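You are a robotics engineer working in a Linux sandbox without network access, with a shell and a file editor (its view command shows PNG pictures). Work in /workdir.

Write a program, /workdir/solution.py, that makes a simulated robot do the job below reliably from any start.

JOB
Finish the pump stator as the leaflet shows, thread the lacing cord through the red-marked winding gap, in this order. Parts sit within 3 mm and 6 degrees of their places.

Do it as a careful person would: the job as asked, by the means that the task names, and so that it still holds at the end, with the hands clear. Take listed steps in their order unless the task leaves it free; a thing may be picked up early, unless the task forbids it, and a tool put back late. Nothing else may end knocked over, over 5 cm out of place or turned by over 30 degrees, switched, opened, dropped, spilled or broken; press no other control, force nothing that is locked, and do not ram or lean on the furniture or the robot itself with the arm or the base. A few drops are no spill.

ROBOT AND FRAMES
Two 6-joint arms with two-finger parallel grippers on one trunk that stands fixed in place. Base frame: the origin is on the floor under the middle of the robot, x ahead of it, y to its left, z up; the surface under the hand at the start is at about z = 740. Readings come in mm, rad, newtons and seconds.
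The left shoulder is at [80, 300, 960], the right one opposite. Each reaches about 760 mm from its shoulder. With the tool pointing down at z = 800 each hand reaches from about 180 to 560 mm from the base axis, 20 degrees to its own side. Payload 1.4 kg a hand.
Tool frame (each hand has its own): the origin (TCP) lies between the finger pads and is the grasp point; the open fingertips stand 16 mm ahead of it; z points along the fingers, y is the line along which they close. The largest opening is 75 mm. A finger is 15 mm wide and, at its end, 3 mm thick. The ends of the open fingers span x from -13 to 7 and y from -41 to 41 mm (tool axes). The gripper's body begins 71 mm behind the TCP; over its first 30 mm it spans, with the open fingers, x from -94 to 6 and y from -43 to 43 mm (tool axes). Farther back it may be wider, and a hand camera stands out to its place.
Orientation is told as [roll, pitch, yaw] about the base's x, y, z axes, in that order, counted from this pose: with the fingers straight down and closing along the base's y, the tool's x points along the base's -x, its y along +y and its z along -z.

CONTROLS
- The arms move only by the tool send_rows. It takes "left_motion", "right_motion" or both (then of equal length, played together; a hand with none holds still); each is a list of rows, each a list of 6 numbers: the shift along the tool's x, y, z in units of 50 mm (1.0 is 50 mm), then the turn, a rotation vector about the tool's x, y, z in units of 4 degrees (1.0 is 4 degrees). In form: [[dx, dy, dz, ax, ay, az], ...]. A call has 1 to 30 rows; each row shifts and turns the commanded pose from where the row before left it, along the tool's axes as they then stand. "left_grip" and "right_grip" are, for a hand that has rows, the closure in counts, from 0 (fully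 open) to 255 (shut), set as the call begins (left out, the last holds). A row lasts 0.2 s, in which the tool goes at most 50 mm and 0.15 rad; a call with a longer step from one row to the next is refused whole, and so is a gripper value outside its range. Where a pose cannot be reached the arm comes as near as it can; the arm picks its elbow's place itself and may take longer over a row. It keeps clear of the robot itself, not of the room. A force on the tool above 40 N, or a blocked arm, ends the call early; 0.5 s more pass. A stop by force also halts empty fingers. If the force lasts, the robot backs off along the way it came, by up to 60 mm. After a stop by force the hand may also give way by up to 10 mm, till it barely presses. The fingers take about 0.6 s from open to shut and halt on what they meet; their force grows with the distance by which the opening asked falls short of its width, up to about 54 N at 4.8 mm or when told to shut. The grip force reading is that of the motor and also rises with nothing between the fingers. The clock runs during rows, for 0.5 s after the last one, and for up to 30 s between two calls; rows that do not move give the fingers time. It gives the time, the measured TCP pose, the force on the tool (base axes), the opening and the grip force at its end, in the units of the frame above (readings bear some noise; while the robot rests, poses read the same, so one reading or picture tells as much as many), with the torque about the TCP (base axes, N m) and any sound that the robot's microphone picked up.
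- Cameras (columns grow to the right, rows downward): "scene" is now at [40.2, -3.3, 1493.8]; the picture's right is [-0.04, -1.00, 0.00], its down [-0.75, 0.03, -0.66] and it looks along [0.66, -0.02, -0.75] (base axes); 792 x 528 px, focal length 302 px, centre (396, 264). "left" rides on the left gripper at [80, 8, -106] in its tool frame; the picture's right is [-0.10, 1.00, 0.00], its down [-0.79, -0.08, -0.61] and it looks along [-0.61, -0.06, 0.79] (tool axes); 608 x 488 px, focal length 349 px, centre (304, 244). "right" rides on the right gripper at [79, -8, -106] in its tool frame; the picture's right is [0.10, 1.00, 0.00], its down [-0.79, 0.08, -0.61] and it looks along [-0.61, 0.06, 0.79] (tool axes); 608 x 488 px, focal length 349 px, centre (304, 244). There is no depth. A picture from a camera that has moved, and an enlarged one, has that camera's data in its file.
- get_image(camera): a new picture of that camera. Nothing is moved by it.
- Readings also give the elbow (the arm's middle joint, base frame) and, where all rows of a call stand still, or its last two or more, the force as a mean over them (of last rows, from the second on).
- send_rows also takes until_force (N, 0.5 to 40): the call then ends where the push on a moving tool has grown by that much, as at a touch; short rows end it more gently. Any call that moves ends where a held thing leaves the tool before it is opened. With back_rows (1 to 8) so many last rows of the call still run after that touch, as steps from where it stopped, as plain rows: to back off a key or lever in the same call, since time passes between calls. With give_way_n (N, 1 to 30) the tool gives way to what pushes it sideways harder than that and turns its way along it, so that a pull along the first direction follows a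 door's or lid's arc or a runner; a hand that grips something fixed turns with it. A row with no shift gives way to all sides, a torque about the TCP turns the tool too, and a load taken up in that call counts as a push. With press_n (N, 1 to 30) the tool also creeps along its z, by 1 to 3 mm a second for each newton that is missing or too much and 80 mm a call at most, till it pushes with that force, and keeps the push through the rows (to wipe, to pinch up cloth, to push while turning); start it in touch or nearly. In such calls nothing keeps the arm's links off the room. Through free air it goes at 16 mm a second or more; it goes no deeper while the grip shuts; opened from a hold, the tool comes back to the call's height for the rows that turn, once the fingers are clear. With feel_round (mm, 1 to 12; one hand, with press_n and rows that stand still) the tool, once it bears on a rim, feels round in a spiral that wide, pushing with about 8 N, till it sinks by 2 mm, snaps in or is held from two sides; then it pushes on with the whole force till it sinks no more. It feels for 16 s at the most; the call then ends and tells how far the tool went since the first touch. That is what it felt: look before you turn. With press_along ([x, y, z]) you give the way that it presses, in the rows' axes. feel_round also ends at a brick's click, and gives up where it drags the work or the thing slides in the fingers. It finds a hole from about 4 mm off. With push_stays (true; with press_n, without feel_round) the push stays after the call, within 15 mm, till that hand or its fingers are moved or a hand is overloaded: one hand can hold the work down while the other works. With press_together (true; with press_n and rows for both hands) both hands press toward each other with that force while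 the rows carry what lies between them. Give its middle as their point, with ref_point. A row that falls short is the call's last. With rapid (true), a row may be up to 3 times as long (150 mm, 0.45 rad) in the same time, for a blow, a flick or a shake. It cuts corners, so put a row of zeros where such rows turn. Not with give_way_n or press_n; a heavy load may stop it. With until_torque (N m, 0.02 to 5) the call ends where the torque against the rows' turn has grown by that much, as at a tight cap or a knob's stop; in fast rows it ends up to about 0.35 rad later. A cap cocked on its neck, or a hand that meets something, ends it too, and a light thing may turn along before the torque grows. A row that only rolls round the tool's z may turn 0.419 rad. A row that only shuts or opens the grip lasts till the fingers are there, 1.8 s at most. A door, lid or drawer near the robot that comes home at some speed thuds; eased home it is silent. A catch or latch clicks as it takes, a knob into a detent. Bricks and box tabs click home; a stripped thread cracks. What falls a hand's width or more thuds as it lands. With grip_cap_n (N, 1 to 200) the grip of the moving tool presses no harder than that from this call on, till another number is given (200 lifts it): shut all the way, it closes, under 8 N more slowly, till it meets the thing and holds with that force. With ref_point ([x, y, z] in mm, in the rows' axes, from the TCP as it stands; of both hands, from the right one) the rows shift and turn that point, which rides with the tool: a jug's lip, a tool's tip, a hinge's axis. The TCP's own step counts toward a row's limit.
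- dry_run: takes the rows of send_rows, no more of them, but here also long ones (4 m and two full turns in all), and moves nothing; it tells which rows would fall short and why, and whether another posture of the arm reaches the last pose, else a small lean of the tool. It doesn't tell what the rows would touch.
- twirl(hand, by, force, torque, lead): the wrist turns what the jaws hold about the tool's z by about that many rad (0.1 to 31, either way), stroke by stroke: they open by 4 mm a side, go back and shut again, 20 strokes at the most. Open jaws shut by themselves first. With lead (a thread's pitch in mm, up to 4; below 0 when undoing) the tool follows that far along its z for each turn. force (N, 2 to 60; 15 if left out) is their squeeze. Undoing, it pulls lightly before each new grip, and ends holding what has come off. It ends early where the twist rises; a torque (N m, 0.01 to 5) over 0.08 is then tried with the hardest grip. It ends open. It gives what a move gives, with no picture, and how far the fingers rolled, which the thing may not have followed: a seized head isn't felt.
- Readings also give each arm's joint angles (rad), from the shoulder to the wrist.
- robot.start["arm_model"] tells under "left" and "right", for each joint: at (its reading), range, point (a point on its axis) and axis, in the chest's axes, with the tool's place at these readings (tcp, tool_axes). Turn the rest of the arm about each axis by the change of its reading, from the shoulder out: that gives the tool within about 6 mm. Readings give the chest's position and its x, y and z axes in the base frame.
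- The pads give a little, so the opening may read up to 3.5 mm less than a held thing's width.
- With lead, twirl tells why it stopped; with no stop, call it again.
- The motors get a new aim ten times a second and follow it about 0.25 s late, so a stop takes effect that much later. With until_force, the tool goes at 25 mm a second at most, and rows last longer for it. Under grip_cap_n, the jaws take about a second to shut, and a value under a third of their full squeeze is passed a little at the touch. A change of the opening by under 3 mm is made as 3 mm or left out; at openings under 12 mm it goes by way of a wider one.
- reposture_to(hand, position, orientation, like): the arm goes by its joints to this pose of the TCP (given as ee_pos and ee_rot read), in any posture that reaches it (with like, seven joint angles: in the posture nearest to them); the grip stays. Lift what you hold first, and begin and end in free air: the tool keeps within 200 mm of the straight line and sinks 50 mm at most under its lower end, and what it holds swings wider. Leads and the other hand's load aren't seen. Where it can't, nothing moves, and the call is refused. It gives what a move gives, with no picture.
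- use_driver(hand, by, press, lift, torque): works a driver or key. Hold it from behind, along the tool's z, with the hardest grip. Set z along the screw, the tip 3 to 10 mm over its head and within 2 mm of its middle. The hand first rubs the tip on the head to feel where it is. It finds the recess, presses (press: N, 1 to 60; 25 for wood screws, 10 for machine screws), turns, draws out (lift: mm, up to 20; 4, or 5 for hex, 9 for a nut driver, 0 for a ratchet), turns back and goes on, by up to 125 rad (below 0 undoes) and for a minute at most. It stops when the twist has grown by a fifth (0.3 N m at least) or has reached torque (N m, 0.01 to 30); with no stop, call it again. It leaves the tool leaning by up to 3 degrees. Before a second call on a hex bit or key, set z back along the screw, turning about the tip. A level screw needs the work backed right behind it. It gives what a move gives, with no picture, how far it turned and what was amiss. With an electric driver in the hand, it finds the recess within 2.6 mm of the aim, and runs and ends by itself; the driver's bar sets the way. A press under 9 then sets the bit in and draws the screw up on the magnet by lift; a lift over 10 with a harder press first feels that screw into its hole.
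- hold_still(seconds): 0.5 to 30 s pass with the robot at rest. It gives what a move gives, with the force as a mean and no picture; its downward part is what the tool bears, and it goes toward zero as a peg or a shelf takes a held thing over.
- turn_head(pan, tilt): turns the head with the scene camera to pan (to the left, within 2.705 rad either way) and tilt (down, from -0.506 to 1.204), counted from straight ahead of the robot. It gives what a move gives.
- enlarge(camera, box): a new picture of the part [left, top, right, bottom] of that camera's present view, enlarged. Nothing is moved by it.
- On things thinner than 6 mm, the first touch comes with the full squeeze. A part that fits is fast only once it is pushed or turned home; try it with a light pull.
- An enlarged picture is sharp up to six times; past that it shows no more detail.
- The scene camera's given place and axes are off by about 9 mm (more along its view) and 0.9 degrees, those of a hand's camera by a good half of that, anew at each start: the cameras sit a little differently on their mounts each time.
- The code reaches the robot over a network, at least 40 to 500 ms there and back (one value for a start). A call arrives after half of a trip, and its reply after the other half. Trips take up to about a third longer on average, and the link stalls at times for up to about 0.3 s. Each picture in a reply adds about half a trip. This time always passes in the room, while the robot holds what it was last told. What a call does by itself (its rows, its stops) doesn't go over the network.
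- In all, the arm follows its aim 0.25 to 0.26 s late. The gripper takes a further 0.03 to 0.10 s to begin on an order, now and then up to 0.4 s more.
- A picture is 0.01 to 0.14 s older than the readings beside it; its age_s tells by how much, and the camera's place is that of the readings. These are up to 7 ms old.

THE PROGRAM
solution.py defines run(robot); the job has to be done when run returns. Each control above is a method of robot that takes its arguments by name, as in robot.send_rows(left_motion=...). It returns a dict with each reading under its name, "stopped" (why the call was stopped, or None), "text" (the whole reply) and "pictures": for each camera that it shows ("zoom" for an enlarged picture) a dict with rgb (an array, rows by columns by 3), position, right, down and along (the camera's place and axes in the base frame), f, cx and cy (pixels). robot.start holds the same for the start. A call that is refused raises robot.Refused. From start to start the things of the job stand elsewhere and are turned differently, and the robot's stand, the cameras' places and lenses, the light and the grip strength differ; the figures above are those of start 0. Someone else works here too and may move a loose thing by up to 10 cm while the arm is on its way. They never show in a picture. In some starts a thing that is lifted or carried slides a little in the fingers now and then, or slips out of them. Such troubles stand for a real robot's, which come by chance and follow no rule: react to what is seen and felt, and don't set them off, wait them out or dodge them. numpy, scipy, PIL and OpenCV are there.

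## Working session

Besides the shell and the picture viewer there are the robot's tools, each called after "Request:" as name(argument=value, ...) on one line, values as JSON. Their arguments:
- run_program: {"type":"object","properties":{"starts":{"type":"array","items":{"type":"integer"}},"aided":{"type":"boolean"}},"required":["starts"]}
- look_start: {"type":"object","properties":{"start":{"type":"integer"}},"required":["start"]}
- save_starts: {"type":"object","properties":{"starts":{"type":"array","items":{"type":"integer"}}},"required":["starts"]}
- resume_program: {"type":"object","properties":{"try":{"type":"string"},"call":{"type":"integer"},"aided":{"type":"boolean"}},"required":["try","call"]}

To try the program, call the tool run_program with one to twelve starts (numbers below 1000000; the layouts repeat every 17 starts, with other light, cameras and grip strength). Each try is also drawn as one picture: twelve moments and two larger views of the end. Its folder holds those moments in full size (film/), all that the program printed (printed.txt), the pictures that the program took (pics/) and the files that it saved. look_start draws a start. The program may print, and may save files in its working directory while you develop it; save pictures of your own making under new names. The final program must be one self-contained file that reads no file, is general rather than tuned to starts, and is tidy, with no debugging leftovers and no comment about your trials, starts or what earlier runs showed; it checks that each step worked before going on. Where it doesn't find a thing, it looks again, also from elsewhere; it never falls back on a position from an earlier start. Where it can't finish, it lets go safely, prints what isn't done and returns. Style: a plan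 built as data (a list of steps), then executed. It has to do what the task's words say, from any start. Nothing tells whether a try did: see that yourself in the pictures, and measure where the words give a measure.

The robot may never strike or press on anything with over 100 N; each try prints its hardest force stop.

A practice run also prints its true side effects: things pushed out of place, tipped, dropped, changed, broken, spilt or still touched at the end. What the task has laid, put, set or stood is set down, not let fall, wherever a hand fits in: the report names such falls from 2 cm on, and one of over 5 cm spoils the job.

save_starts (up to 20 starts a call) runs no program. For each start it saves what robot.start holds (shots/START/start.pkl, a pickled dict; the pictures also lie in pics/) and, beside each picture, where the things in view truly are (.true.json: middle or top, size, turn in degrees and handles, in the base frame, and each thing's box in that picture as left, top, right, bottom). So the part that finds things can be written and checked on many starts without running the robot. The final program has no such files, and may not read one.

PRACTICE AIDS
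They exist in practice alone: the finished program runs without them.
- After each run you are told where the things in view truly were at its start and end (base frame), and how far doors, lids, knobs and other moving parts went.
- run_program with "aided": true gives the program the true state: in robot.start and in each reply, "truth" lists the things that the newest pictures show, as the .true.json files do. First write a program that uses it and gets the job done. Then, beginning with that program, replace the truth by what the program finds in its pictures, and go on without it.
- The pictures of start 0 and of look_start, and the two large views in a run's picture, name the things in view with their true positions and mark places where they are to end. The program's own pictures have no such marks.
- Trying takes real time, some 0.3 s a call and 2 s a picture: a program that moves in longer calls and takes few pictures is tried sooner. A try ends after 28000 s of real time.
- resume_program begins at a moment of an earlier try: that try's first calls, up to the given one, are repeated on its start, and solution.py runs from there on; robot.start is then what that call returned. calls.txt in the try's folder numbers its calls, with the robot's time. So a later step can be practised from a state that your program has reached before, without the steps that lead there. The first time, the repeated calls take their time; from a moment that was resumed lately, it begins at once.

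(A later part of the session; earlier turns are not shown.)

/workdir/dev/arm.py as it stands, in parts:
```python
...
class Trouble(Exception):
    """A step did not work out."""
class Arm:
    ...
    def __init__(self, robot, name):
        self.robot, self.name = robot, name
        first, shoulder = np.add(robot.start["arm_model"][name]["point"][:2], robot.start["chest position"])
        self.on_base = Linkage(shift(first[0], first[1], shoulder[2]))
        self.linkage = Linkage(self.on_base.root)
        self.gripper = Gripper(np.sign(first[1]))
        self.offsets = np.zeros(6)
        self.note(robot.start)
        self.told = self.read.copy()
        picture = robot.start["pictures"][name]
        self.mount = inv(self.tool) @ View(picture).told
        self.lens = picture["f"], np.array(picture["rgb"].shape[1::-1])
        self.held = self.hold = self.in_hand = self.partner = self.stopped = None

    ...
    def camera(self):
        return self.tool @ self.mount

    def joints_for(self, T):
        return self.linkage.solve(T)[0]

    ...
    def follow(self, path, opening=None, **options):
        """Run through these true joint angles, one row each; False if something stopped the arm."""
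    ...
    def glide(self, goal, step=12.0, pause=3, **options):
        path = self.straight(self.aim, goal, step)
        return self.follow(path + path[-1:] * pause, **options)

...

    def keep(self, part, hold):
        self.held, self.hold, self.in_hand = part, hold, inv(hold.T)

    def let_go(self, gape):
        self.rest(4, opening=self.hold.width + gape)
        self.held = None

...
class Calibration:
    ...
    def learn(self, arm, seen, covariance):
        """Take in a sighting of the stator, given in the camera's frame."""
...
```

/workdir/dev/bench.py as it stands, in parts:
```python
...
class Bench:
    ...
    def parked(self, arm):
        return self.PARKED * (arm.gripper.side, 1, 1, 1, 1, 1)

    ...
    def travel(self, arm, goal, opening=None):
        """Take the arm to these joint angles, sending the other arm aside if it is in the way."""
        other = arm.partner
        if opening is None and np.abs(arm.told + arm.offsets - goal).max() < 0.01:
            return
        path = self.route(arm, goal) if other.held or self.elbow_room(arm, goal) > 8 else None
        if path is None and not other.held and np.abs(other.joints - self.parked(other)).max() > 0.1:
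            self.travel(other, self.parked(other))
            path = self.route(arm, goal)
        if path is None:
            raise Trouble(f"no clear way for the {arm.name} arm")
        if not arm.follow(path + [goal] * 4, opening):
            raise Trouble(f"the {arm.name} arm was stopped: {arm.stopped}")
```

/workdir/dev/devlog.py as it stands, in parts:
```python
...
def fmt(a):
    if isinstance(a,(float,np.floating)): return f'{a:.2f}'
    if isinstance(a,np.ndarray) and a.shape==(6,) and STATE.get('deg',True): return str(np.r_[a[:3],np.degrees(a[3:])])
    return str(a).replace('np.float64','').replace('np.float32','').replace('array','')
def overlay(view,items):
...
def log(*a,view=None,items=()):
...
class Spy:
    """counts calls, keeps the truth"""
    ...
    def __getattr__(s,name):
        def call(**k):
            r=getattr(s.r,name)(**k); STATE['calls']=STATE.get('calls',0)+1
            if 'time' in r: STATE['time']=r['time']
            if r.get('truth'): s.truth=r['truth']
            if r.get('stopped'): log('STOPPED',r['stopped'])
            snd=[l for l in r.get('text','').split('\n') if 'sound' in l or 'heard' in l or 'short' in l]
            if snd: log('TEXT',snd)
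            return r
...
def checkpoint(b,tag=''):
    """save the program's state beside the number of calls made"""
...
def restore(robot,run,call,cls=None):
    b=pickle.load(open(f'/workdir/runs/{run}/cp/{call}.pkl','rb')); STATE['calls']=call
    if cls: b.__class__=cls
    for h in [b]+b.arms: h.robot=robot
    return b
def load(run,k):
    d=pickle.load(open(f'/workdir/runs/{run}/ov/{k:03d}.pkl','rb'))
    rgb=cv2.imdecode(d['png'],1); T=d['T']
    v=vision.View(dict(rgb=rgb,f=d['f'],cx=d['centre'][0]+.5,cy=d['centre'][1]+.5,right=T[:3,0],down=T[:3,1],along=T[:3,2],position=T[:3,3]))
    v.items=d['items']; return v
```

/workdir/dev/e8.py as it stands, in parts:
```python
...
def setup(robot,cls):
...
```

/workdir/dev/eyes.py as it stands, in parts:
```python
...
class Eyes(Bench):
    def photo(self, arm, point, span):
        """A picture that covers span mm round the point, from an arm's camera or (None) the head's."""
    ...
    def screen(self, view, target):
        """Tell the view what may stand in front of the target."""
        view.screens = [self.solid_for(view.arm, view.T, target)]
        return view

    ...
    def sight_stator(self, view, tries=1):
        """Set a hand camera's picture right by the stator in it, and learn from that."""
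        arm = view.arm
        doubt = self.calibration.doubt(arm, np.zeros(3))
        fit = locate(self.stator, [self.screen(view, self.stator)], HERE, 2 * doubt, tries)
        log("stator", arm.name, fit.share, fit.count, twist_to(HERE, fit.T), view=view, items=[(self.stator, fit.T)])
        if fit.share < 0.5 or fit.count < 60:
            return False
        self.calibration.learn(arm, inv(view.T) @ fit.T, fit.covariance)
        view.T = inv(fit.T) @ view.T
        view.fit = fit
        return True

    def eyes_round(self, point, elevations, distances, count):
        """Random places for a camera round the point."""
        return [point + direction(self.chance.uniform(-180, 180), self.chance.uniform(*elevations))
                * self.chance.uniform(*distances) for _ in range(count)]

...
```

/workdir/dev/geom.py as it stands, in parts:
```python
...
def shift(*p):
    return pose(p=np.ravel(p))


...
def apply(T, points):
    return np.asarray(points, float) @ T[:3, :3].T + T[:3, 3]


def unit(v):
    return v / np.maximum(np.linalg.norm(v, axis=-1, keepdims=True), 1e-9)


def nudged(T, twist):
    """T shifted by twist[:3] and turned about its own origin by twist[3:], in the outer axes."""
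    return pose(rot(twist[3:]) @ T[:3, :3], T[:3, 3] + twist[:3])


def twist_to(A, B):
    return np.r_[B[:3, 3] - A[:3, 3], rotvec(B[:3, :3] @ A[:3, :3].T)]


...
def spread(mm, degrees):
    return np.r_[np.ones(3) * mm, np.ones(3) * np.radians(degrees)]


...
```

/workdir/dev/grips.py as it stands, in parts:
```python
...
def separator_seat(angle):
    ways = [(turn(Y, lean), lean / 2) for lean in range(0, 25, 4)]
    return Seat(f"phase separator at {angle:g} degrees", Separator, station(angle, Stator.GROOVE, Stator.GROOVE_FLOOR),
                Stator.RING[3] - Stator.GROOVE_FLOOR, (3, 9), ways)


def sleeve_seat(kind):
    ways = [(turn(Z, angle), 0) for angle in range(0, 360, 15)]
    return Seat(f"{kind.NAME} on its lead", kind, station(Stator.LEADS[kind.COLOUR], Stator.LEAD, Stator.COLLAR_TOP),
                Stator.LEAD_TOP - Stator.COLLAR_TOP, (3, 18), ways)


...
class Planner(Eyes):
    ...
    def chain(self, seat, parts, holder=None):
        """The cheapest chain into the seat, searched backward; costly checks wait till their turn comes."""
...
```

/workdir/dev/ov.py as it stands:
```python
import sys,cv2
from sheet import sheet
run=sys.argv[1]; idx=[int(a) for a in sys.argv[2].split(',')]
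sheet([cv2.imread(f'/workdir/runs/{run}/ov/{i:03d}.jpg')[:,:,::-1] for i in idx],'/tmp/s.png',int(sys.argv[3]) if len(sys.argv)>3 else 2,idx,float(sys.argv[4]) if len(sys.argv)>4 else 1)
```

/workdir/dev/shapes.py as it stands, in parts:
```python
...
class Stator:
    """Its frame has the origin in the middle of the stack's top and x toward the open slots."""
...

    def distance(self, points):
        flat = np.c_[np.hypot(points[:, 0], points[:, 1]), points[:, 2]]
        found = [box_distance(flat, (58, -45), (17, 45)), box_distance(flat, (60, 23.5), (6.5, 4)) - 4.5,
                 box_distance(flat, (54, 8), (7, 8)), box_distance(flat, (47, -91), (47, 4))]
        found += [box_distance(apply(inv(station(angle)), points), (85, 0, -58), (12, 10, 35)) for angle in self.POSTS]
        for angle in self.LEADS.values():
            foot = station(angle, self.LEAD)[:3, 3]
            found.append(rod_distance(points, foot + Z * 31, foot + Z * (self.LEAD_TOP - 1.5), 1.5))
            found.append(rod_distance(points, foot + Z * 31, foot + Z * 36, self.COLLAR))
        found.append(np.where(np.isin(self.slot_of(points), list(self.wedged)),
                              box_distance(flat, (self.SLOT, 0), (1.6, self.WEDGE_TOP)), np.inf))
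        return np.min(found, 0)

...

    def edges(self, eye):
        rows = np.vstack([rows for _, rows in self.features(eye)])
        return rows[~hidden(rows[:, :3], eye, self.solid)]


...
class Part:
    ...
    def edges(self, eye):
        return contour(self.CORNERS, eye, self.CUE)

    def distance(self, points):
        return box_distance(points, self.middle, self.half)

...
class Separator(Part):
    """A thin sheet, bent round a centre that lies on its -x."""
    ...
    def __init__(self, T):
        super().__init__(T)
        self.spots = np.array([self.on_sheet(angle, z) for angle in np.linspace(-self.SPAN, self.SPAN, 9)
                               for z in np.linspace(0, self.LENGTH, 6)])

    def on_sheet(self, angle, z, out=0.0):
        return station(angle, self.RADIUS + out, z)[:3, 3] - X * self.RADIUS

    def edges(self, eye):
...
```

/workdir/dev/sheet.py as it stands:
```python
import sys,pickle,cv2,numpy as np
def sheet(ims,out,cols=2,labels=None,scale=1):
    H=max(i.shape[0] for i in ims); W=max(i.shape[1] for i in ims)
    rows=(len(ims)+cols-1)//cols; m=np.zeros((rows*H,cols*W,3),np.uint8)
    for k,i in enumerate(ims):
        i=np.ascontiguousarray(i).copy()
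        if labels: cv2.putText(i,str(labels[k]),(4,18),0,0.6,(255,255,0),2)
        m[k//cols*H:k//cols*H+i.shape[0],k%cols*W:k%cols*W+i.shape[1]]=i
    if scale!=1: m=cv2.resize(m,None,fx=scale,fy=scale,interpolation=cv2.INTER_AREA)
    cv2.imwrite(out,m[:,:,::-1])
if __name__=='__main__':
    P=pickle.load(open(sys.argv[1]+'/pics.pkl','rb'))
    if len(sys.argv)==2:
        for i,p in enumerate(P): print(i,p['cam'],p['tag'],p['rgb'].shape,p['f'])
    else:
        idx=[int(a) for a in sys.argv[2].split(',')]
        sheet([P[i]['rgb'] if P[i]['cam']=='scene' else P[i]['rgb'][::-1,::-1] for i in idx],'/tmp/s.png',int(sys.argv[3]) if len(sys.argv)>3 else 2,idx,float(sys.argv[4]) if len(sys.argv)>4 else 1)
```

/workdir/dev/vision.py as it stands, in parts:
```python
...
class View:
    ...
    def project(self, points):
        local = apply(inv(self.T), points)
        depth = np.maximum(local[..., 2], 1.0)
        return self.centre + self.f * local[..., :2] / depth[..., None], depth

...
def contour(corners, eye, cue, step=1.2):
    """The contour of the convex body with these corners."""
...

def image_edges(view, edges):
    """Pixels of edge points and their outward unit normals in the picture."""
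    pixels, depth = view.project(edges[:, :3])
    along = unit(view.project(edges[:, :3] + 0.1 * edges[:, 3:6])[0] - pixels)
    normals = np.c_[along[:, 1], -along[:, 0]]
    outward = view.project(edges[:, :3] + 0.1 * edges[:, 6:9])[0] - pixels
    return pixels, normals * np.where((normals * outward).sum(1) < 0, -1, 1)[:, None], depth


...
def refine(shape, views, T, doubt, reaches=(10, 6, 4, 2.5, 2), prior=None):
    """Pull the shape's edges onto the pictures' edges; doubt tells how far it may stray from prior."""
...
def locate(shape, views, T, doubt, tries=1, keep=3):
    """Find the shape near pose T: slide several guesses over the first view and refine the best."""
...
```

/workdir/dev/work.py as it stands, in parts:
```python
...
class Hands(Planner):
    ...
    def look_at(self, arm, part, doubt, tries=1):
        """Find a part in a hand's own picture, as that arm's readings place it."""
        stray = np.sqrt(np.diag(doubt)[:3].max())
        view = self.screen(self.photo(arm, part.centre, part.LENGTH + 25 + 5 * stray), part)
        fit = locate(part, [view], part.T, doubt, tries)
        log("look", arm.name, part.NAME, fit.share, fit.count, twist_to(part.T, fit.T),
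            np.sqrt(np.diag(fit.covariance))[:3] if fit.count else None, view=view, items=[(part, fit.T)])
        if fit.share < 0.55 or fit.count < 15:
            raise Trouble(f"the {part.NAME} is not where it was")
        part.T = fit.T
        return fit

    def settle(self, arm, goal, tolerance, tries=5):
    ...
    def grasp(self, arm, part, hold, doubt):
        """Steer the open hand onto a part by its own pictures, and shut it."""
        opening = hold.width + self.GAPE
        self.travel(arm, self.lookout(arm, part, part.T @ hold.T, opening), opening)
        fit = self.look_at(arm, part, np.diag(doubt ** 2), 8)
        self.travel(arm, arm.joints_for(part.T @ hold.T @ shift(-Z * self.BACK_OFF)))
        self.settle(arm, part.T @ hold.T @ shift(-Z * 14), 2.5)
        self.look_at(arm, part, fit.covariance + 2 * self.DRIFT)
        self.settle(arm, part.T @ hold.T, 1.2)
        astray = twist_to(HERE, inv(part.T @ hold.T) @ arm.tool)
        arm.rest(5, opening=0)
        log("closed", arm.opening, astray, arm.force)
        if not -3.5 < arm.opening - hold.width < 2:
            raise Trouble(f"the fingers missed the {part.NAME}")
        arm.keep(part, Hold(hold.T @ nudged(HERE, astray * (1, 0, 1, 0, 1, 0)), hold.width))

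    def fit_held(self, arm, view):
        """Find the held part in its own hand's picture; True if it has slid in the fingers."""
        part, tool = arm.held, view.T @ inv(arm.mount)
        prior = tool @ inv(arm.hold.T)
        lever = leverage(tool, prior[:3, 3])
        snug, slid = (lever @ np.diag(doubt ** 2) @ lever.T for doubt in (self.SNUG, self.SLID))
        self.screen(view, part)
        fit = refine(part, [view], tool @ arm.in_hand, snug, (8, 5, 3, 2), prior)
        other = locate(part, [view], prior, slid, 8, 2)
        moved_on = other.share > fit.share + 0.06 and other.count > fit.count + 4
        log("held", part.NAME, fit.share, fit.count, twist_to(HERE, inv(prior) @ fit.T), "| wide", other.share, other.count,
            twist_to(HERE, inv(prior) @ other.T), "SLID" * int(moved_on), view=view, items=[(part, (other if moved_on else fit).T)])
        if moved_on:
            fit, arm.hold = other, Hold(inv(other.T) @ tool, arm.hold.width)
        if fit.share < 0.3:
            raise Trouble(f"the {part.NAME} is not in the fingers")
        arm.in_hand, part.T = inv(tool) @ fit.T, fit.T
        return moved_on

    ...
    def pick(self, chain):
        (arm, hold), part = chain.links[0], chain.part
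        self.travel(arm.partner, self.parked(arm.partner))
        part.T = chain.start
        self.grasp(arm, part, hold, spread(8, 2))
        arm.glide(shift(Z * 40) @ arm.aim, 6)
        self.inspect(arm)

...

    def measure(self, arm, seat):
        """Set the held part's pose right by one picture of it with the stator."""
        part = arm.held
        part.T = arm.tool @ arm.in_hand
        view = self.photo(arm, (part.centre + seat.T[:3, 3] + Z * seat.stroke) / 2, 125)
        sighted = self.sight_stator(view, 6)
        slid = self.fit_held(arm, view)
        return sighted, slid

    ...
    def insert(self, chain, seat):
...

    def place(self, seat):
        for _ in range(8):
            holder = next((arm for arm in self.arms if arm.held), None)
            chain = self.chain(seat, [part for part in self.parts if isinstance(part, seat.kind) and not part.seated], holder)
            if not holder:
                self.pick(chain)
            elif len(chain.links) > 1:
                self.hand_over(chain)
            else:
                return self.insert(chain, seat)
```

```bash
cd /workdir; grep -v 'settle\|  lower' runs/016_start0/log.txt | cut -c1-200 | sed -n '/=====/,$p'
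```

```text
  122 c30 t92 ===== slot wedge at 56.25 degrees 
  126 c30 t92 chain 87.26 [('left', 5), ('right', 35), ('left', 29), ('right', 7)] 33.00 
  139 c33 t104 look left slot wedge 1.00 74 [13.54 -1.59 -6.78  1.38 -0.04  0.47] [4.8  2.2  1.76] [ov12]
  144 c36 t108 look left slot wedge 1.00 74 [-11.45   4.55   4.96  -0.53  -0.75   0.28] [1.73 0.2  0.13] [ov13]
  152 c39 t114 closed 7.80 [ 0.37 -0.42  0.26  0.06 -0.    0.37] [ 0.23 -0.21  0.35] 
  158 c41 t116 held slot wedge 1.00 110 [-1.34  0.18  0.18  0.29  0.83 -0.23] | wide 1.00 110 [-1.36  0.19  0.19  0.28  0.51 -0.43]  [ov14]
  158 c41 t116 chain 87.26 [('left', 64), ('right', 35), ('left', 29), ('right', 7)] 33.00 
  166 c42 t122 CHECKPOINT 42 meeting 
  174 c44 t127 look right slot wedge 0.87 85 [-2.67  2.4   1.46 -0.62  0.21  0.96] [1.46 0.8  1.64] [ov15]
  182 c47 t132 look right slot wedge 0.81 79 [ 0.54  1.11 -1.83  1.01  0.05  0.93] [1.1  0.42 0.38] [ov16]
  186 c49 t136 closed 7.80 [ 0.41  0.7  -1.09 -0.16  0.07 -0.1 ] [-0.42 -0.5   0.12] 
  192 c52 t139 held slot wedge 0.94 102 [0.06 0.01 0.11 0.15 0.07 0.01] | wide 0.94 99 [ 0.9   0.04 -2.39 -0.09 -4.87 -0.16]  [ov17]
  192 c52 t139 chain 60.64 [('right', 64), ('left', 29), ('right', 7)] 33.00 
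  201 c53 t145 CHECKPOINT 53 meeting 
  213 c55 t151 look left slot wedge 1.00 99 [-0.42 -0.76  0.23 -0.53  0.85  0.42] [0.71 1.47 2.69] [ov18]
  222 c58 t156 look left slot wedge 1.00 98 [-0.02 -2.55 -1.15  0.35 -0.22  0.51] [0.61 0.61 1.08] [ov19]
  234 c62 t163 closed 8.20 [-0.6  -0.03  1.18 -0.2  -0.39 -0.4 ] [ 0.31  0.5  -0.33] 
  243 c65 t167 held slot wedge 0.99 72 [-0.3  -0.05 -0.45  0.03 -0.06  0.11] | wide 0.99 72 [-0.17 -0.06 -0.58  0.03 -0.11  0.17]  [ov20]
  243 c65 t167 chain 33.49 [('left', 64), ('right', 6)] 33.00 
  272 c68 t183 CHECKPOINT 68 meeting 
  281 c70 t190 look right slot wedge 0.71 35 [-0.89  0.98 -0.83 -0.02  0.13 -0.04] [1.38 3.23 1.04] [ov21]
  287 c73 t194 look right slot wedge 0.89 88 [ 1.48  1.8   0.71  0.09 -0.32 -0.1 ] [0.11 0.49 0.11] [ov22]
  293 c76 t199 closed 7.80 [-0.   -0.12 -0.41 -0.1  -0.06  0.27] [-0.97 -0.47  0.33] 
  300 c79 t203 held slot wedge 0.98 108 [ 0.25  0.27  0.3   0.14 -0.13  0.28] | wide 0.98 107 [0.18 0.28 0.31 0.   1.21 1.05]  [ov23]
  300 c79 t203 chain 5.06 [('right', 64)] 33.00 
  320 c82 t216 CHECKPOINT 82 approach 
  321 c83 t216 stator right 0.85 164 [ 1.94  1.84 -0.02  0.   -0.12 -0.02] [ov24]
  321 c83 t216 held slot wedge 0.97 108 [ 0.98  0.83  0.17  0.72 -0.46  0.22] | wide 0.85 94 [-3.05  0.77  0.3   0.67  4.78  0.26]  [ov25]
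  321 c83 t216 AT [-1.78  1.15 41.87  0.82 -0.67  0.09] 
  337 c89 t224 stator right 0.67 216 [ 0.3   1.23  0.66  0.12 -0.1   0.12] [ov26]
  338 c89 t224 held slot wedge 0.83 92 [ 0.54  0.75  0.17  0.61 -0.24  0.17] | wide 0.83 91 [0.43 0.77 0.18 0.56 1.38 0.45]  [ov27]
  338 c89 t224 AT [-1.85  0.28  5.83  0.66  0.76 -0.16] 
  344 c91 t227 stator right 0.64 235 [ 0.13  0.8   0.38  0.08 -0.09  0.08] [ov28]
  344 c91 t227 held slot wedge 0.84 93 [ 0.46  0.77  0.16  0.62 -0.19  0.19] | wide 0.83 91 [0.35 0.79 0.18 0.59 1.5  0.45]  [ov29]
  344 c91 t227 AT [-1.35 -1.12 -0.21  0.14  0.63 -0.42] 
  354 c95 t232 stator right 0.60 221 [ 0.27  0.5   0.18  0.16 -0.12  0.05] [ov30]
  354 c95 t232 held slot wedge 0.73 61 [ 0.67  0.8   0.19  0.64 -0.36  0.18] | wide 0.85 69 [ 2.59  1.04  0.23  0.82 -0.65  0.26] SLID [ov31]
  354 c95 t232 AT [ 2.88  0.47 -6.49  0.12 -0.2  -0.21] True 
  354 c95 t232 CHECKPOINT 95 entered 
  376 c104 t245 stator right 0.66 181 [ 0.97 -0.6   0.12  0.03 -0.03 -0.17] [ov32]
  376 c104 t245 SEATED 0.63 26 [ 0.05  0.25 -0.13 -0.14  0.16  0.15] [ov33]
  376 c104 t245 CHECKPOINT 104 placed 
  376 c104 t245 ===== slot wedge at 33.75 degrees 
  376 c104 t245 chain 11.82 [('left', 7)] 33.00 
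  392 c107 t257 look left slot wedge 0.97 83 [-0.77  2.98 -1.05  1.07 -0.82  0.04] [2.78 1.25 0.77] [ov34]
  396 c110 t262 look left slot wedge 1.00 81 [ 1.26  0.07 -0.33 -0.63 -0.62 -0.75] [1.72 0.22 0.12] [ov35]
  403 c113 t267 closed 7.80 [-0.51  0.06 -0.18 -0.13  0.14 -0.13] [-1.01 -0.08  0.87] 
  409 c115 t270 held slot wedge 0.99 112 [ 0.32  0.05  0.16  0.03 -0.21 -0.13] | wide 0.99 112 [ 0.3   0.05  0.17  0.04 -0.08 -0.22]  [ov36]
  409 c115 t270 chain 10.82 [('left', 64)] 33.00 
  421 c116 t277 CHECKPOINT 116 approach 
  422 c117 t277 stator left 0.29 63 [ 5.98 -4.35  2.28 -0.58 -0.68  0.01] [ov37]
  422 c117 t277 held slot wedge 0.97 110 [ 0.64  0.04  0.12  0.01 -0.31 -0.15] | wide 0.98 110 [ 0.45  0.05  0.17  0.07  0.66 -0.28]  [ov38]
  422 c117 t277 AT [-0.85 -0.99 38.33  0.11 -0.28 -0.02] 
  441 c123 t285 stator left 0.62 201 [ 5.22 -0.76  0.98  0.04 -0.4   0.06] [ov39]
  441 c123 t285 held slot wedge 0.78 88 [ 0.55  0.13  0.11 -0.02 -0.2   0.02] | wide 0.79 85 [0.21 0.15 0.2  0.06 1.26 0.02]  [ov40]
  441 c123 t285 AT [-4.    3.85  8.72  0.44  0.09  0.21] 
  455 c128 t291 stator left 0.60 171 [ 2.37 -0.12 -0.44  0.11 -0.15  0.19] [ov41]
  455 c128 t291 held slot wedge 0.85 96 [ 0.5   0.27  0.11  0.07 -0.18  0.03] | wide 0.86 92 [0.16 0.3  0.21 0.16 1.34 0.02]  [ov42]
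  455 c128 t291 AT [-0.55  1.46  1.69  0.08 -0.11  0.1 ] 
  466 c133 t298 stator left 0.47 70 [-0.27 -0.69 -1.05 -0.08  0.15 -0.1 ] [ov43]
  466 c133 t298 held slot wedge 0.82 55 [ 0.5   0.14  0.14 -0.03 -0.22  0.09] | wide 0.86 57 [ 4.42 -0.19  0.36 -0.28 -2.21  0.11]  [ov44]
  466 c133 t298 AT [ 2.24 -0.26 -8.52 -0.15 -0.7   0.42] True 
  466 c133 t298 CHECKPOINT 133 entered 
  481 c139 t307 stator left 0.65 127 [ 3.38 -3.48  0.   -0.49 -0.34 -0.15] [ov45]
  481 c139 t307 SEATED 0.83 29 [ 0.25  0.21 -0.07 -0.87  0.55 -0.35] [ov46]
  481 c139 t307 CHECKPOINT 139 placed 
  481 c139 t307 ===== phase separator at 22.5 degrees 
  482 c139 t307 chain 24.42 [('left', 68)] 3.00 
  490 c142 t317 look left phase separator 1.00 53 [-4.71 -3.03 -0.64 -0.07 -0.13  0.3 ] [3.08 5.97 1.07] [ov47]
  497 c146 t323 look left phase separator 0.46 18 [-10.06  17.64   3.16   0.78   0.32   3.38] [0.28 2.44 1.2 ] [ov48]
  497 c146 t323 TROUBLE the phase separator is not where it was 
```

```bash
cd /workdir; for r in 18 28; do grep -v 'settle\|  lower\|stator' runs/016_start$r/log.txt | grep 'AT\|TROUB\|====\|chain\|SEAT\|STOP\|TEXT' | cut -c1-160; tail -4 runs/016_start$r/log.txt | cut -c1-200; done
```

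```text
  116 c30 t90 ===== slot wedge at 56.25 degrees 
  117 c30 t90 chain 17.24 [('right', 9)] 36.00 
  154 c42 t118 chain 12.29 [('right', 64)] 33.00 
  167 c44 t126 AT [-1.   -2.2  43.54 -0.01 -0.29 -0.35] 
  181 c50 t133 AT [-0.89 -0.43 11.52  0.04 -0.11 -0.33] 
  189 c54 t138 AT [ 0.73  0.77  2.47  0.29 -0.44 -0.55] 
  201 c60 t146 AT [ 1.06  0.15 -6.62 -0.54 -0.32 -0.44] True 
  225 c68 t157 SEATED 0.67 18 [ 0.02  0.12 -0.34 -0.41  0.01  0.03] [ov24]
  225 c68 t157 ===== slot wedge at 33.75 degrees 
  225 c68 t157 chain 4.92 [('left', 6)] 33.00 
  259 c81 t184 chain 4.78 [('left', 64)] 33.00 
  271 c83 t190 AT [-0.59 -0.15 38.42 -0.    0.24 -0.22] 
  287 c89 t198 AT [-1.37 -0.08 10.05  0.25  0.25 -0.14] 
  299 c93 t203 AT [ 0.44  1.   -0.41  0.35  0.18 -0.15] 
  312 c97 t208 AT [ 0.64  0.42 -5.69 -0.02 -0.01 -0.16] True 
  331 c103 t217 SEATED 0.51 22 [ 0.08 -0.13 -0.    0.13  0.18 -0.14] [ov37]
  331 c103 t217 ===== phase separator at 22.5 degrees 
  333 c103 t217 chain 17.99 [('left', 68)] 3.00 
  347 c109 t231 TROUBLE the phase separator is not where it was 
  345 c107 t230 settle [-2.37 -0.52 -2.5   0.28  0.5  -0.25] 
  346 c108 t231 settle [-1.58  0.68 -2.4   0.38  0.56 -0.13] 
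  347 c109 t231 look left phase separator 0.42 18 [-8.73 15.57  2.68  0.5   0.16  3.36] [0.33 2.39 1.2 ] [ov39]
  347 c109 t231 TROUBLE the phase separator is not where it was 
  127 c29 t98 ===== slot wedge at 56.25 degrees 
  127 c29 t98 chain 3.30 [('right', 5)] 33.00 
  174 c41 t131 chain 3.54 [('right', 64)] 33.00 
  195 c43 t140 AT [-0.04 -1.34 33.25  0.62  0.47 -0.25] 
  208 c48 t148 AT [-0.37  0.18 12.25  0.42 -0.36 -0.27] 
  230 c55 t159 AT [-1.77  0.34  1.35 -0.24  0.37 -0.27] 
  245 c60 t166 AT [ 2.88  0.   -5.93 -0.33 -3.56 -0.06] True 
  271 c68 t180 SEATED 0.45 25 [ 0.05  0.4  -0.22  0.29  0.24  0.11] [ov24]
  271 c68 t180 ===== slot wedge at 33.75 degrees 
  272 c68 t180 chain 4.33 [('right', 5)] 33.00 
  303 c78 t203 chain 3.00 [('right', 64)] 33.00 
  320 c80 t209 AT [ 0.54 -0.52 34.36  0.09 -0.19 -0.2 ] 
  339 c86 t219 AT [-0.91  0.54 13.34 -0.07 -0.08 -0.2 ] 
  354 c91 t226 AT [ 0.56  0.34  3.38 -0.19  0.02 -0.23] 
  378 c97 t236 AT [ 1.95  0.36 -7.41 -0.16 -1.23 -0.15] True 
  404 c104 t248 SEATED 0.43 25 [ 0.07  0.06 -0.21  0.27  0.18  0.18] [ov37]
  404 c104 t248 ===== phase separator at 22.5 degrees 
  407 c104 t248 chain 58.76 [('right', 30), ('left', 69)] 3.00 
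  423 c109 t263 TROUBLE the phase separator is not where it was 
  416 c106 t258 look right phase separator 0.96 50 [-1.93  0.93 -3.33  0.21  0.42 -0.54] [2.58 5.44 2.38] [ov38]
  422 c108 t263 settle [-0.08  1.1  -0.15  0.06  0.05  0.08] 
  423 c109 t263 look right phase separator 0.37 13 [-1.9  -3.96  2.14 -0.39  0.15 -0.76] [0.38 2.46 0.84] [ov39]
  423 c109 t263 TROUBLE the phase separator is not where it was 
```

```bash
cd /workdir; python3 dev/ov.py 016_start0 12,15,19,21,31,37,44,47,48 3 0.7; cp /tmp/s.png /tmp/s1.png; python3 dev/ov.py 016_start28 38,39 2 1
```

```text
(no output)
```

View /tmp/s1.png

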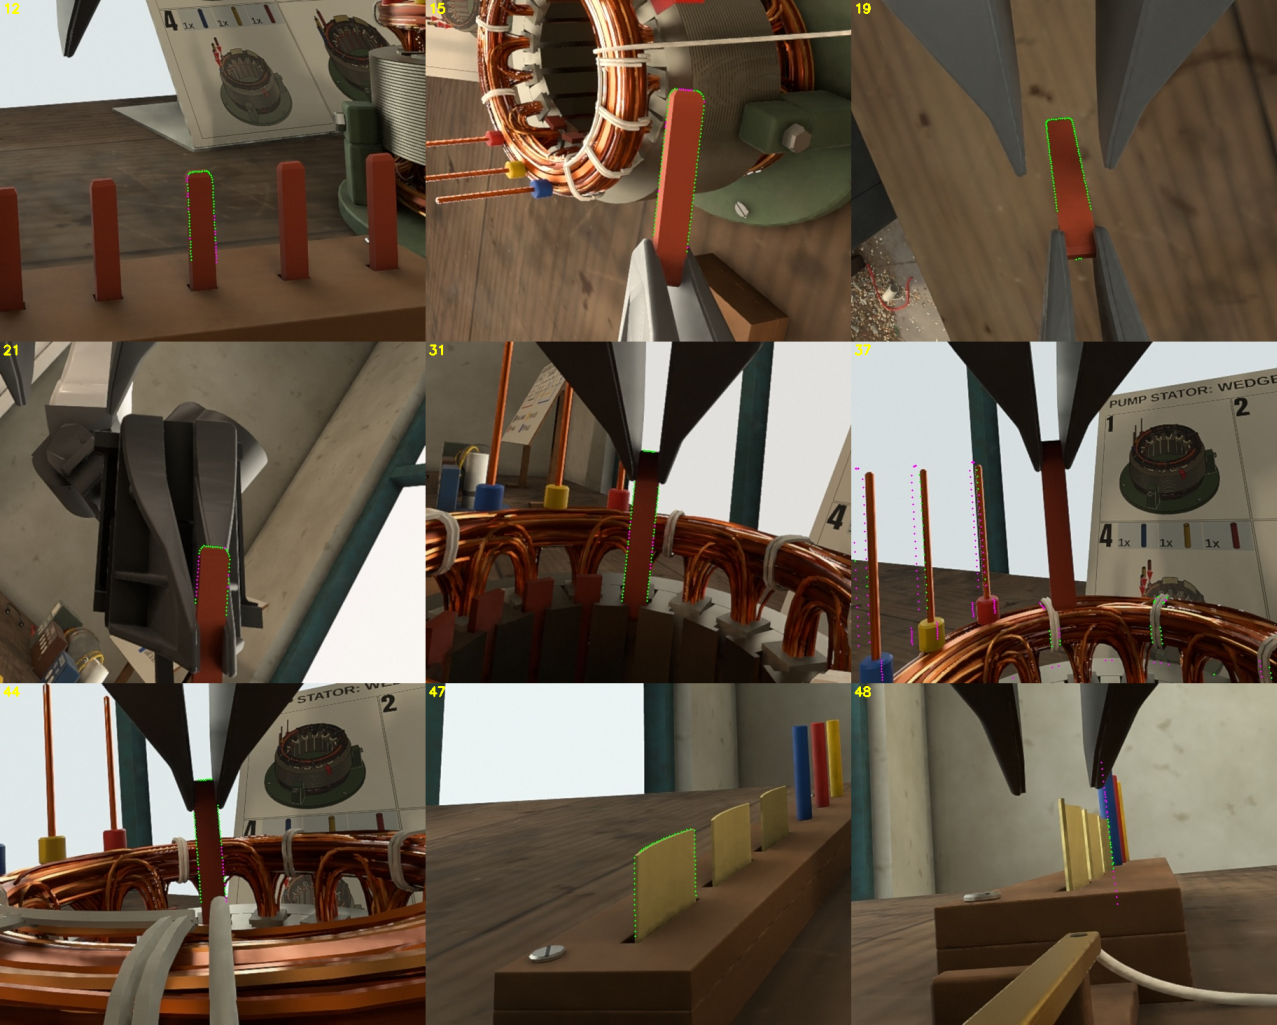

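View /tmp/s.png

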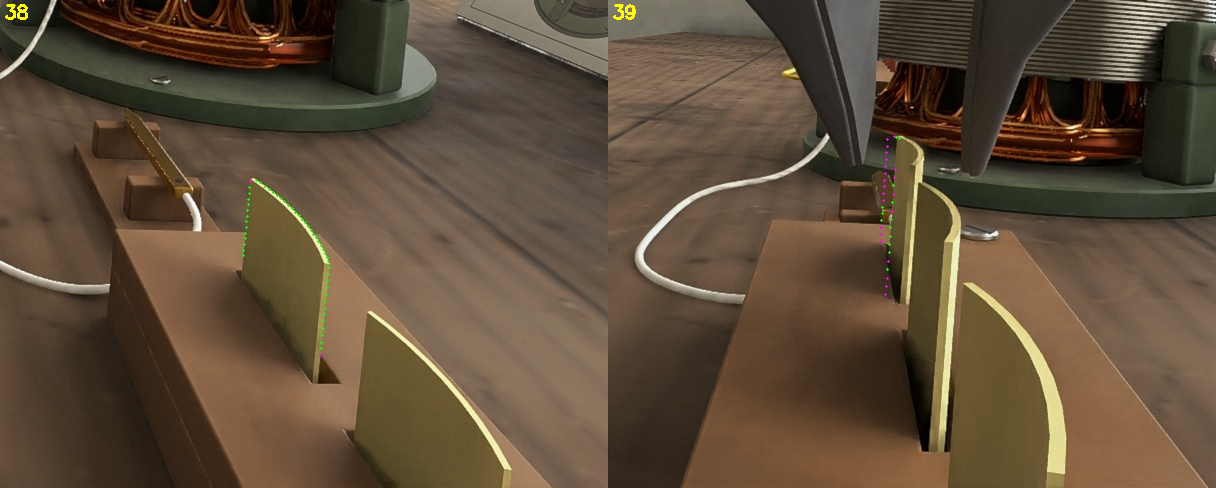

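```bash
cd /workdir/dev; ls ../shots/0/pics; python3 -c "
import json;d=json.load(open('/workdir/shots/0/pics/000_scene.true.json'));print(json.dumps(d)[:900])"
```

```text
000_left.json
000_left.png
000_left.true.json
000_right.json
000_right.png
000_right.true.json
000_scene.json
000_scene.png
000_scene.true.json
{"time_s": 0.0, "things": [{"name": "slot wedge", "centre": [546.0, 365.0, 779.0], "size": [9.0, 3.0, 62.0], "yaw": -90.0, "tilt": 2, "foot_top_z": [748.0, 810.0]}, {"name": "slot wedge", "centre": [546.0, 329.0, 779.0], "size": [9.0, 3.0, 62.0], "yaw": -90.0, "tilt": 2, "foot_top_z": [748.0, 810.0]}, {"name": "slot wedge", "centre": [546.0, 293.0, 779.0], "size": [9.0, 3.0, 62.0], "yaw": -90.0, "tilt": 2, "foot_top_z": [748.0, 810.0], "box": [275, 291, 282, 300]}, {"name": "slot wedge", "centre": [546.0, 257.0, 779.0], "size": [9.0, 3.0, 62.0], "yaw": -90.0, "tilt": 2, "foot_top_z": [748.0, 810.0], "box": [288, 290, 295, 300]}, {"name": "slot wedge", "centre": [546.0, 221.0, 779.0], "size": [9.0, 3.0, 62.0], "yaw": -90.0, "tilt": 2, "foot_top_z": [748.0, 810.0], "box": [301, 290, 308, 300]}, {"name": "slot wedge", "centre": [546.0, 185.0, 779.0], "size": [9.0, 3.0, 62.0], "yaw": -90.0, 
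```

```bash
cd /workdir/dev
python3 - <<'E'
s=open('vision.py').read()
s=s.replace('''def image_edges(view''','''def outline(pieces, eye, cue):
    """The outline of several convex bodies together."""
    contours = [contour(corners, eye, cue) for corners in pieces]
    rows = np.vstack(contours)
    beside = rows[:, :3] + 0.15 * rows[:, 6:9] - eye
    return rows[~np.any([(beside @ each[:, 6:9].T < 0).all(1) for each in contours], 0)]


def image_edges(view''',1)
open('vision.py','w').write(s)
s=open('shapes.py').read()
a=s.index("    def edges(self, eye):\n        rows = []\n        angles = np.linspace(-self.SPAN"); b=s.index("    def distance(self, points):\n        x, y, z = (points + X * self.RADIUS).T")
s=s[:a]+'''    def edges(self, eye):
        return outline(self.pieces, eye, self.CUE)

'''+s[b:]
s=s.replace('''                               for z in np.linspace(0, self.LENGTH, 6)])
''','''                               for z in np.linspace(0, self.LENGTH, 6)])
        joints = np.array([[self.on_sheet(angle, z, out) for z in (0, self.LENGTH) for out in (-self.HALF[0], self.HALF[0])]
                           for angle in np.linspace(-self.SPAN, self.SPAN, 6)])
        self.pieces = np.concatenate([joints[:-1], joints[1:]], 1)
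''')
open('shapes.py','w').write(s)
E
cat > /tmp/t.py <<'E'
import sys; sys.path.insert(0,'/workdir/dev')
from off import *
from sheet import sheet
ims=[]
for run,k in (('016_start28',38),('016_start0',47),('016_start18',38),('016_start28',39),('016_start0',48),('016_start18',39)):
    v=devlog.load(run,k); p=Separator(v.items[0][1] if len(ims)<3 else devlog.load(run,k-1).items[0][1])
    v.screens=[lambda q:q[:,2]<-74]
    t=time.time(); f=locate(p,[v],p.T,spread(2,1),4); print(run,k,f.share,f.count,devlog.fmt(twist_to(p.T,f.T)),f.T[:3,3],time.time()-t)
    im=devlog.overlay(v,[(p,f.T)]); c=v.project(apply(f.T,p.middle))[0]; c=(v.size-c).astype(int); c=np.clip(c,110,v.size-110)
    ims.append(cv2.resize(np.ascontiguousarray(im[c[1]-110:c[1]+110,c[0]-110:c[0]+110]),None,fx=2,fy=2,interpolation=cv2.INTER_CUBIC))
sheet(ims,'/tmp/s.png',3,range(6),1)
E
./py /tmp/t.py
```

```text
016_start28 38 0.9761904761904762 82 [-0.    0.05 -0.01 -0.02  0.1   0.  ] [ -70.63 -243.19  -86.39] 0.12582778930664062
016_start0 47 0.9767441860465116 84 [ 0.01 -0.02  0.01  0.03  0.03  0.  ] [ -72.36 -247.62  -83.68] 0.11921453475952148
016_start18 38 0.8817204301075269 82 [-0.01 -0.03  0.01  0.13  0.13 -0.03] [ -70.95 -247.74  -81.11] 0.12469029426574707
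016_start28 39 0.5454545454545454 30 [ 0.06  0.37  1.76  0.1   0.1  -0.49] [ -70.57 -242.87  -84.62] 0.11134839057922363
016_start0 48 0.9855072463768116 68 [-0.75 -0.18 -1.82  0.02 -0.01 -0.09] [ -73.11 -247.79  -85.51] 0.12441158294677734
016_start18 39 0.9384615384615385 61 [ 0.39  0.07  0.19 -0.02 -0.1  -0.04] [ -70.56 -247.64  -80.93] 0.10557079315185547
```

View /tmp/s.png

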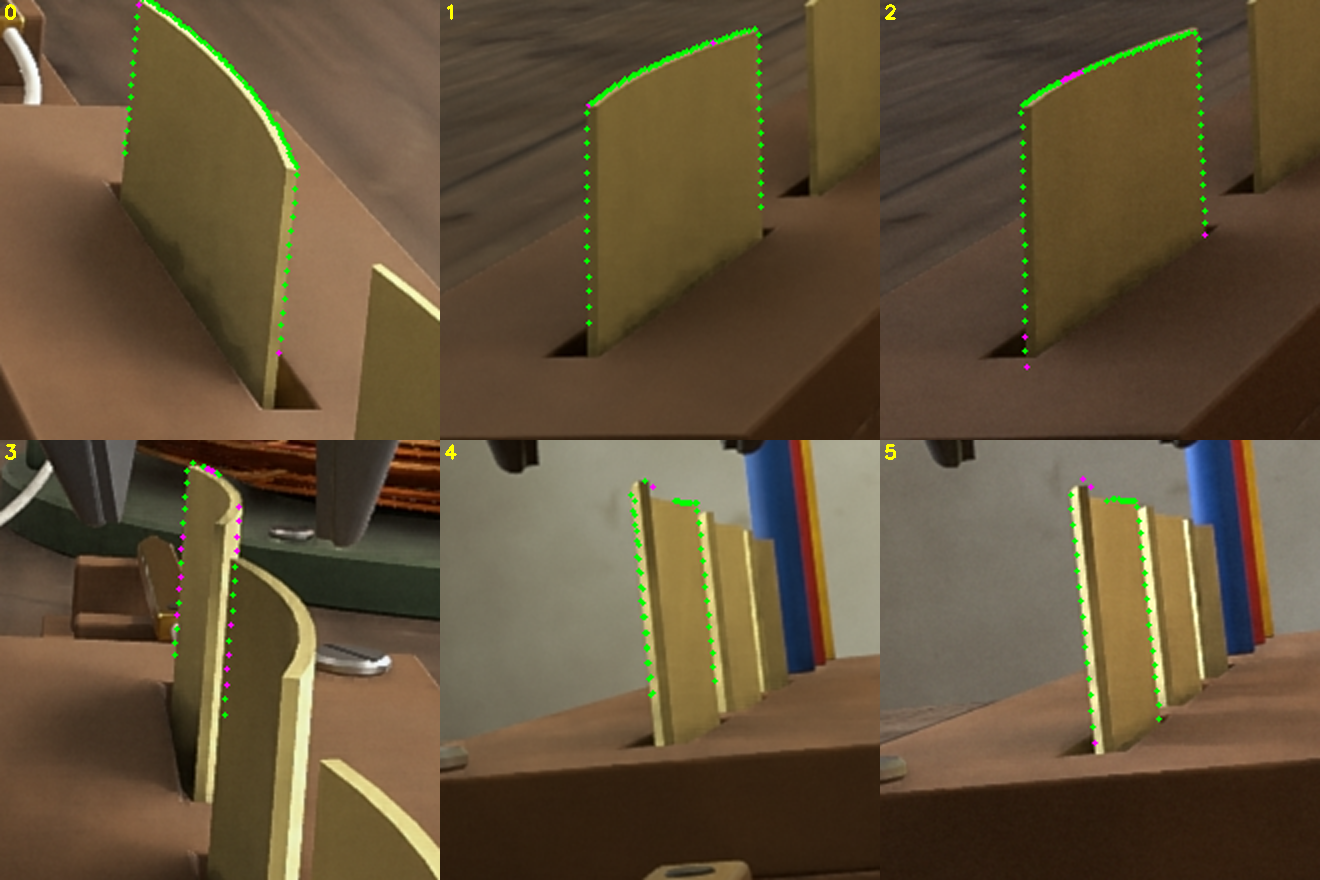

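```bash
cd /workdir/dev
python3 - <<'E'
s=open('arm.py').read()
s=s.replace("        self.offsets = np.zeros(6)\n","        self.offsets, self.trimming = np.zeros(6), HERE\n")
s=s.replace('''    def keep(self''','''    def trim(self, T=None):
        """Correct the arm's place by T for the neighbourhood of this posture, or take all such corrections back."""
        self.linkage.root = (inv(self.trimming) if T is None else T) @ self.linkage.root
        self.trimming = None if T is None else T @ self.trimming

    def keep(self''')
s=s.replace('''        self.linkage.root = (inv(self.trimming) if T is None else T) @ self.linkage.root
        self.trimming = None if T is None else T @ self.trimming
''','''        self.trimmed = T is not None
        T = T if self.trimmed else inv(self.trimming)
        self.linkage.root, self.trimming = T @ self.linkage.root, T @ self.trimming
''')
s=s.replace("self.offsets, self.trimming = np.zeros(6), HERE","self.offsets, self.trimming, self.trimmed = np.zeros(6), HERE, False")
open('arm.py','w').write(s)
s=open('bench.py').read()
s=s.replace('''        if not arm.follow(path + [goal] * 4, opening):''','''        arm.trim()
        if not arm.follow(path + [goal] * 4, opening):''')
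open('bench.py','w').write(s)
s=open('eyes.py').read()
a=s.index("        doubt = self.calibration.doubt(arm, np.zeros(3))"); b=s.index("    def eyes_round")
s=s[:a]+'''        doubt = np.diag(spread(1.5, 0.3) ** 2)
        if not arm.trimmed:
            doubt = 3 * doubt + 2 * self.calibration.doubt(arm, np.zeros(3))
        fit = locate(self.stator, [self.screen(view, self.stator)], HERE, doubt, tries)
        log("stator", arm.name, fit.share, fit.count, twist_to(HERE, fit.T), view=view, items=[(self.stator, fit.T)])
        if fit.share < 0.48 or fit.count < 50:
            return False
        seen = inv(view.T) @ fit.T
        if not arm.trimmed:
            self.calibration.learn(arm, seen, fit.covariance)
        arm.trim(inv(arm.camera @ seen))
        view.T = arm.camera
        return True

'''+s[b:]
open('eyes.py','w').write(s)

s=open('work.py').read()
s=s.replace('''        if fit.share < 0.55 or fit.count < 15:
            raise Trouble(f"the {part.NAME} is not where it was")
        part.T = fit.T
        return fit
''','''        if fit.share < 0.55 or fit.count < 15:
            return None
        part.T = fit.T
        return fit
''')
s=s.replace('''        fit = self.look_at(arm, part, np.diag(doubt ** 2), 8)
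''','''        fit = self.look_at(arm, part, np.diag(doubt ** 2), 8)
        if not fit:
            raise Trouble(f"the {part.NAME} is not where it was")
''')
s=s.replace("self.look_at(arm, part, fit.covariance + 2 * self.DRIFT)","self.look_at(arm, part, fit.covariance + 2 * self.DRIFT, 3)")
s=s.replace("self.grasp(arm, part, hold, spread(8, 2))","self.grasp(arm, part, hold, np.r_[7, 7, 2.5, np.radians([2, 2, 2])])")
s=s.replace("moved_on = other.share > fit.share + 0.06 and other.count > fit.count + 4","moved_on = other.share > fit.share + 0.08 and other.count > fit.count + 6")
a=s.index("    def measure(self"); b=s.index("    def place(self")
s=s[:a]+'''    def measure(self, arm, seat, span=125):
        """Set the held part's pose right by one picture of it with the stator."""
        part = arm.held
        part.T = arm.tool @ arm.in_hand
        view = self.photo(arm, (part.centre + seat.T[:3, 3] + Z * seat.stroke) / 2, span)
        sighted = self.sight_stator(view, 4 if arm.trimmed else 16)
        slid = self.fit_held(arm, view)
        return sighted, slid

    def lower(self, arm, goal, step, force=3.5, steer=0.6):
        """Lead the held part down to the goal by the readings; False if it bears on something first."""
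        part = arm.held
        for _ in range(20):
            part.T = arm.tool @ arm.in_hand
            miss = twist_to(part.T, goal)
            log("  lower", miss[:3] @ goal[:3, :3], "lag", twist_to(arm.aim, arm.tool)[:3], arm.force)
            if miss[2] > -1.2:
                return True
            if arm.force[2] > force:
                return False
            turning = miss[3:] * (np.linalg.norm(miss[3:]) > np.radians(1))
            change = np.r_[steer * miss[:2], max(miss[2], min(miss[2] / 2, -2.5), -step), steer * turning]
            if not arm.glide(nudged(part.T, change) @ inv(part.T) @ arm.aim, pause=2):
                return False
        return False

    def insert(self, chain, seat):
        arm = chain.links[0][0]
        part = arm.held

        def over(lift):
            return shift(Z * lift) @ chain.way

        def at():
            offset = twist_to(over(seat.stroke), part.T)
            return np.r_[offset[:3] @ seat.T[:3, :3], offset[3:] @ seat.T[:3, :3]]

        self.travel(arm.partner, self.parked(arm.partner))
        self.travel(arm, arm.joints_for(over(seat.stroke + self.APPROACH) @ inv(arm.in_hand)))
        checkpoint(self, "approach")
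        self.measure(arm, seat, 200)
        log("AT", at())
        self.lower(arm, over(seat.stroke + self.HOVER), 14)
        entry = max(seat.stroke - 8, chain.lift)
        for stray in (0, 0, 1, -1, 2, -2):
            aside = shift(stray * unit((part.centre - arm.camera[:3, 3]) * (1, 1, 0)))
            self.measure(arm, seat)
            log("AT", at())
            self.lower(arm, aside @ over(seat.stroke + 4), 3)
            self.measure(arm, seat)
            log("AT", at())
            checkpoint(self, "mouth")
            self.lower(arm, aside @ over(entry), 3)
            log("ENTRY", at())
            if at()[2] < -3:
                break
            arm.glide(shift(Z * 18) @ arm.aim, 5)
        else:
            raise Trouble(f"the {part.NAME} would not go in")
        self.lower(arm, over(chain.lift), 7, 6, 0.2)
        log("RELEASE", at())
        checkpoint(self, "release")
        log("before", view=self.photo(arm, part.centre, 100), items=[(part, part.T)])
        arm.let_go(5)
        part.T, part.seated = seat.T, True
        arm.glide(shift(Z * (seat.stroke + 25 - chain.lift)) @ arm.aim, 6)
        view = self.photo(arm, apply(seat.T, Z * part.LENGTH), 150)
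        self.sight_stator(view, 6)
        fit = refine(part, [self.screen(view, part)], seat.T, spread(2, 3))
        log("SEATED", fit.share, fit.count, twist_to(HERE, inv(seat.T) @ fit.T), view=view, items=[(part, fit.T)])
        log_truth(part.NAME)

'''+s[b:]
open('work.py','w').write(s)
s=open('devlog.py').read()
s=s.replace("            if r.get('truth'): s.truth=r['truth']","            if r.get('truth'): s.truth=STATE['truth']=r['truth']")
s+='''
def log_truth(name):
    for t in STATE.get('truth',[]) if isinstance(STATE.get('truth',[]),list) else STATE['truth']['things']:
        if name.split()[-1] in t['name'] and t.get('centre',[0,0,0])[2]>795 or 'bodkin' in name and 'bodkin' in t['name']:
            log('TRUTH',t['name'],t.get('centre'),'yaw',t.get('yaw'),'tilt',t.get('tilt'),t.get('foot_top_z'))
builtins.log_truth=log_truth
'''
s=s.replace("    for h in [b]+b.arms: h.robot=robot\n    return b","    for h in [b]+b.arms: h.robot=robot\n    for a in b.arms:\n        if not hasattr(a,'trimming'): a.trimming,a.trimmed=np.eye(4),False\n    for p in b.parts: p.__dict__={**type(p)(p.T).__dict__,**p.__dict__}\n    return b")
open('devlog.py','w').write(s)
E
cat > e10.py <<'E'
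import devlog,traceback
from e8 import *
def run(robot):
    robot=devlog.Spy(robot); b=setup(robot,Hands)
    seats=[separator_seat(a) for a in Stator.POCKETS]+[sleeve_seat(k) for k in (RedSleeve,YellowSleeve,BlueSleeve)]
    for seat in seats:
        log('=====',seat.name)
        try: b.place(seat)
        except Trouble as e:
            log('TROUBLE',e); return
        checkpoint(b,'placed')
E
./py -c "import e10"; grep -n "view.fit" *.py
```

```text
(no output)
```

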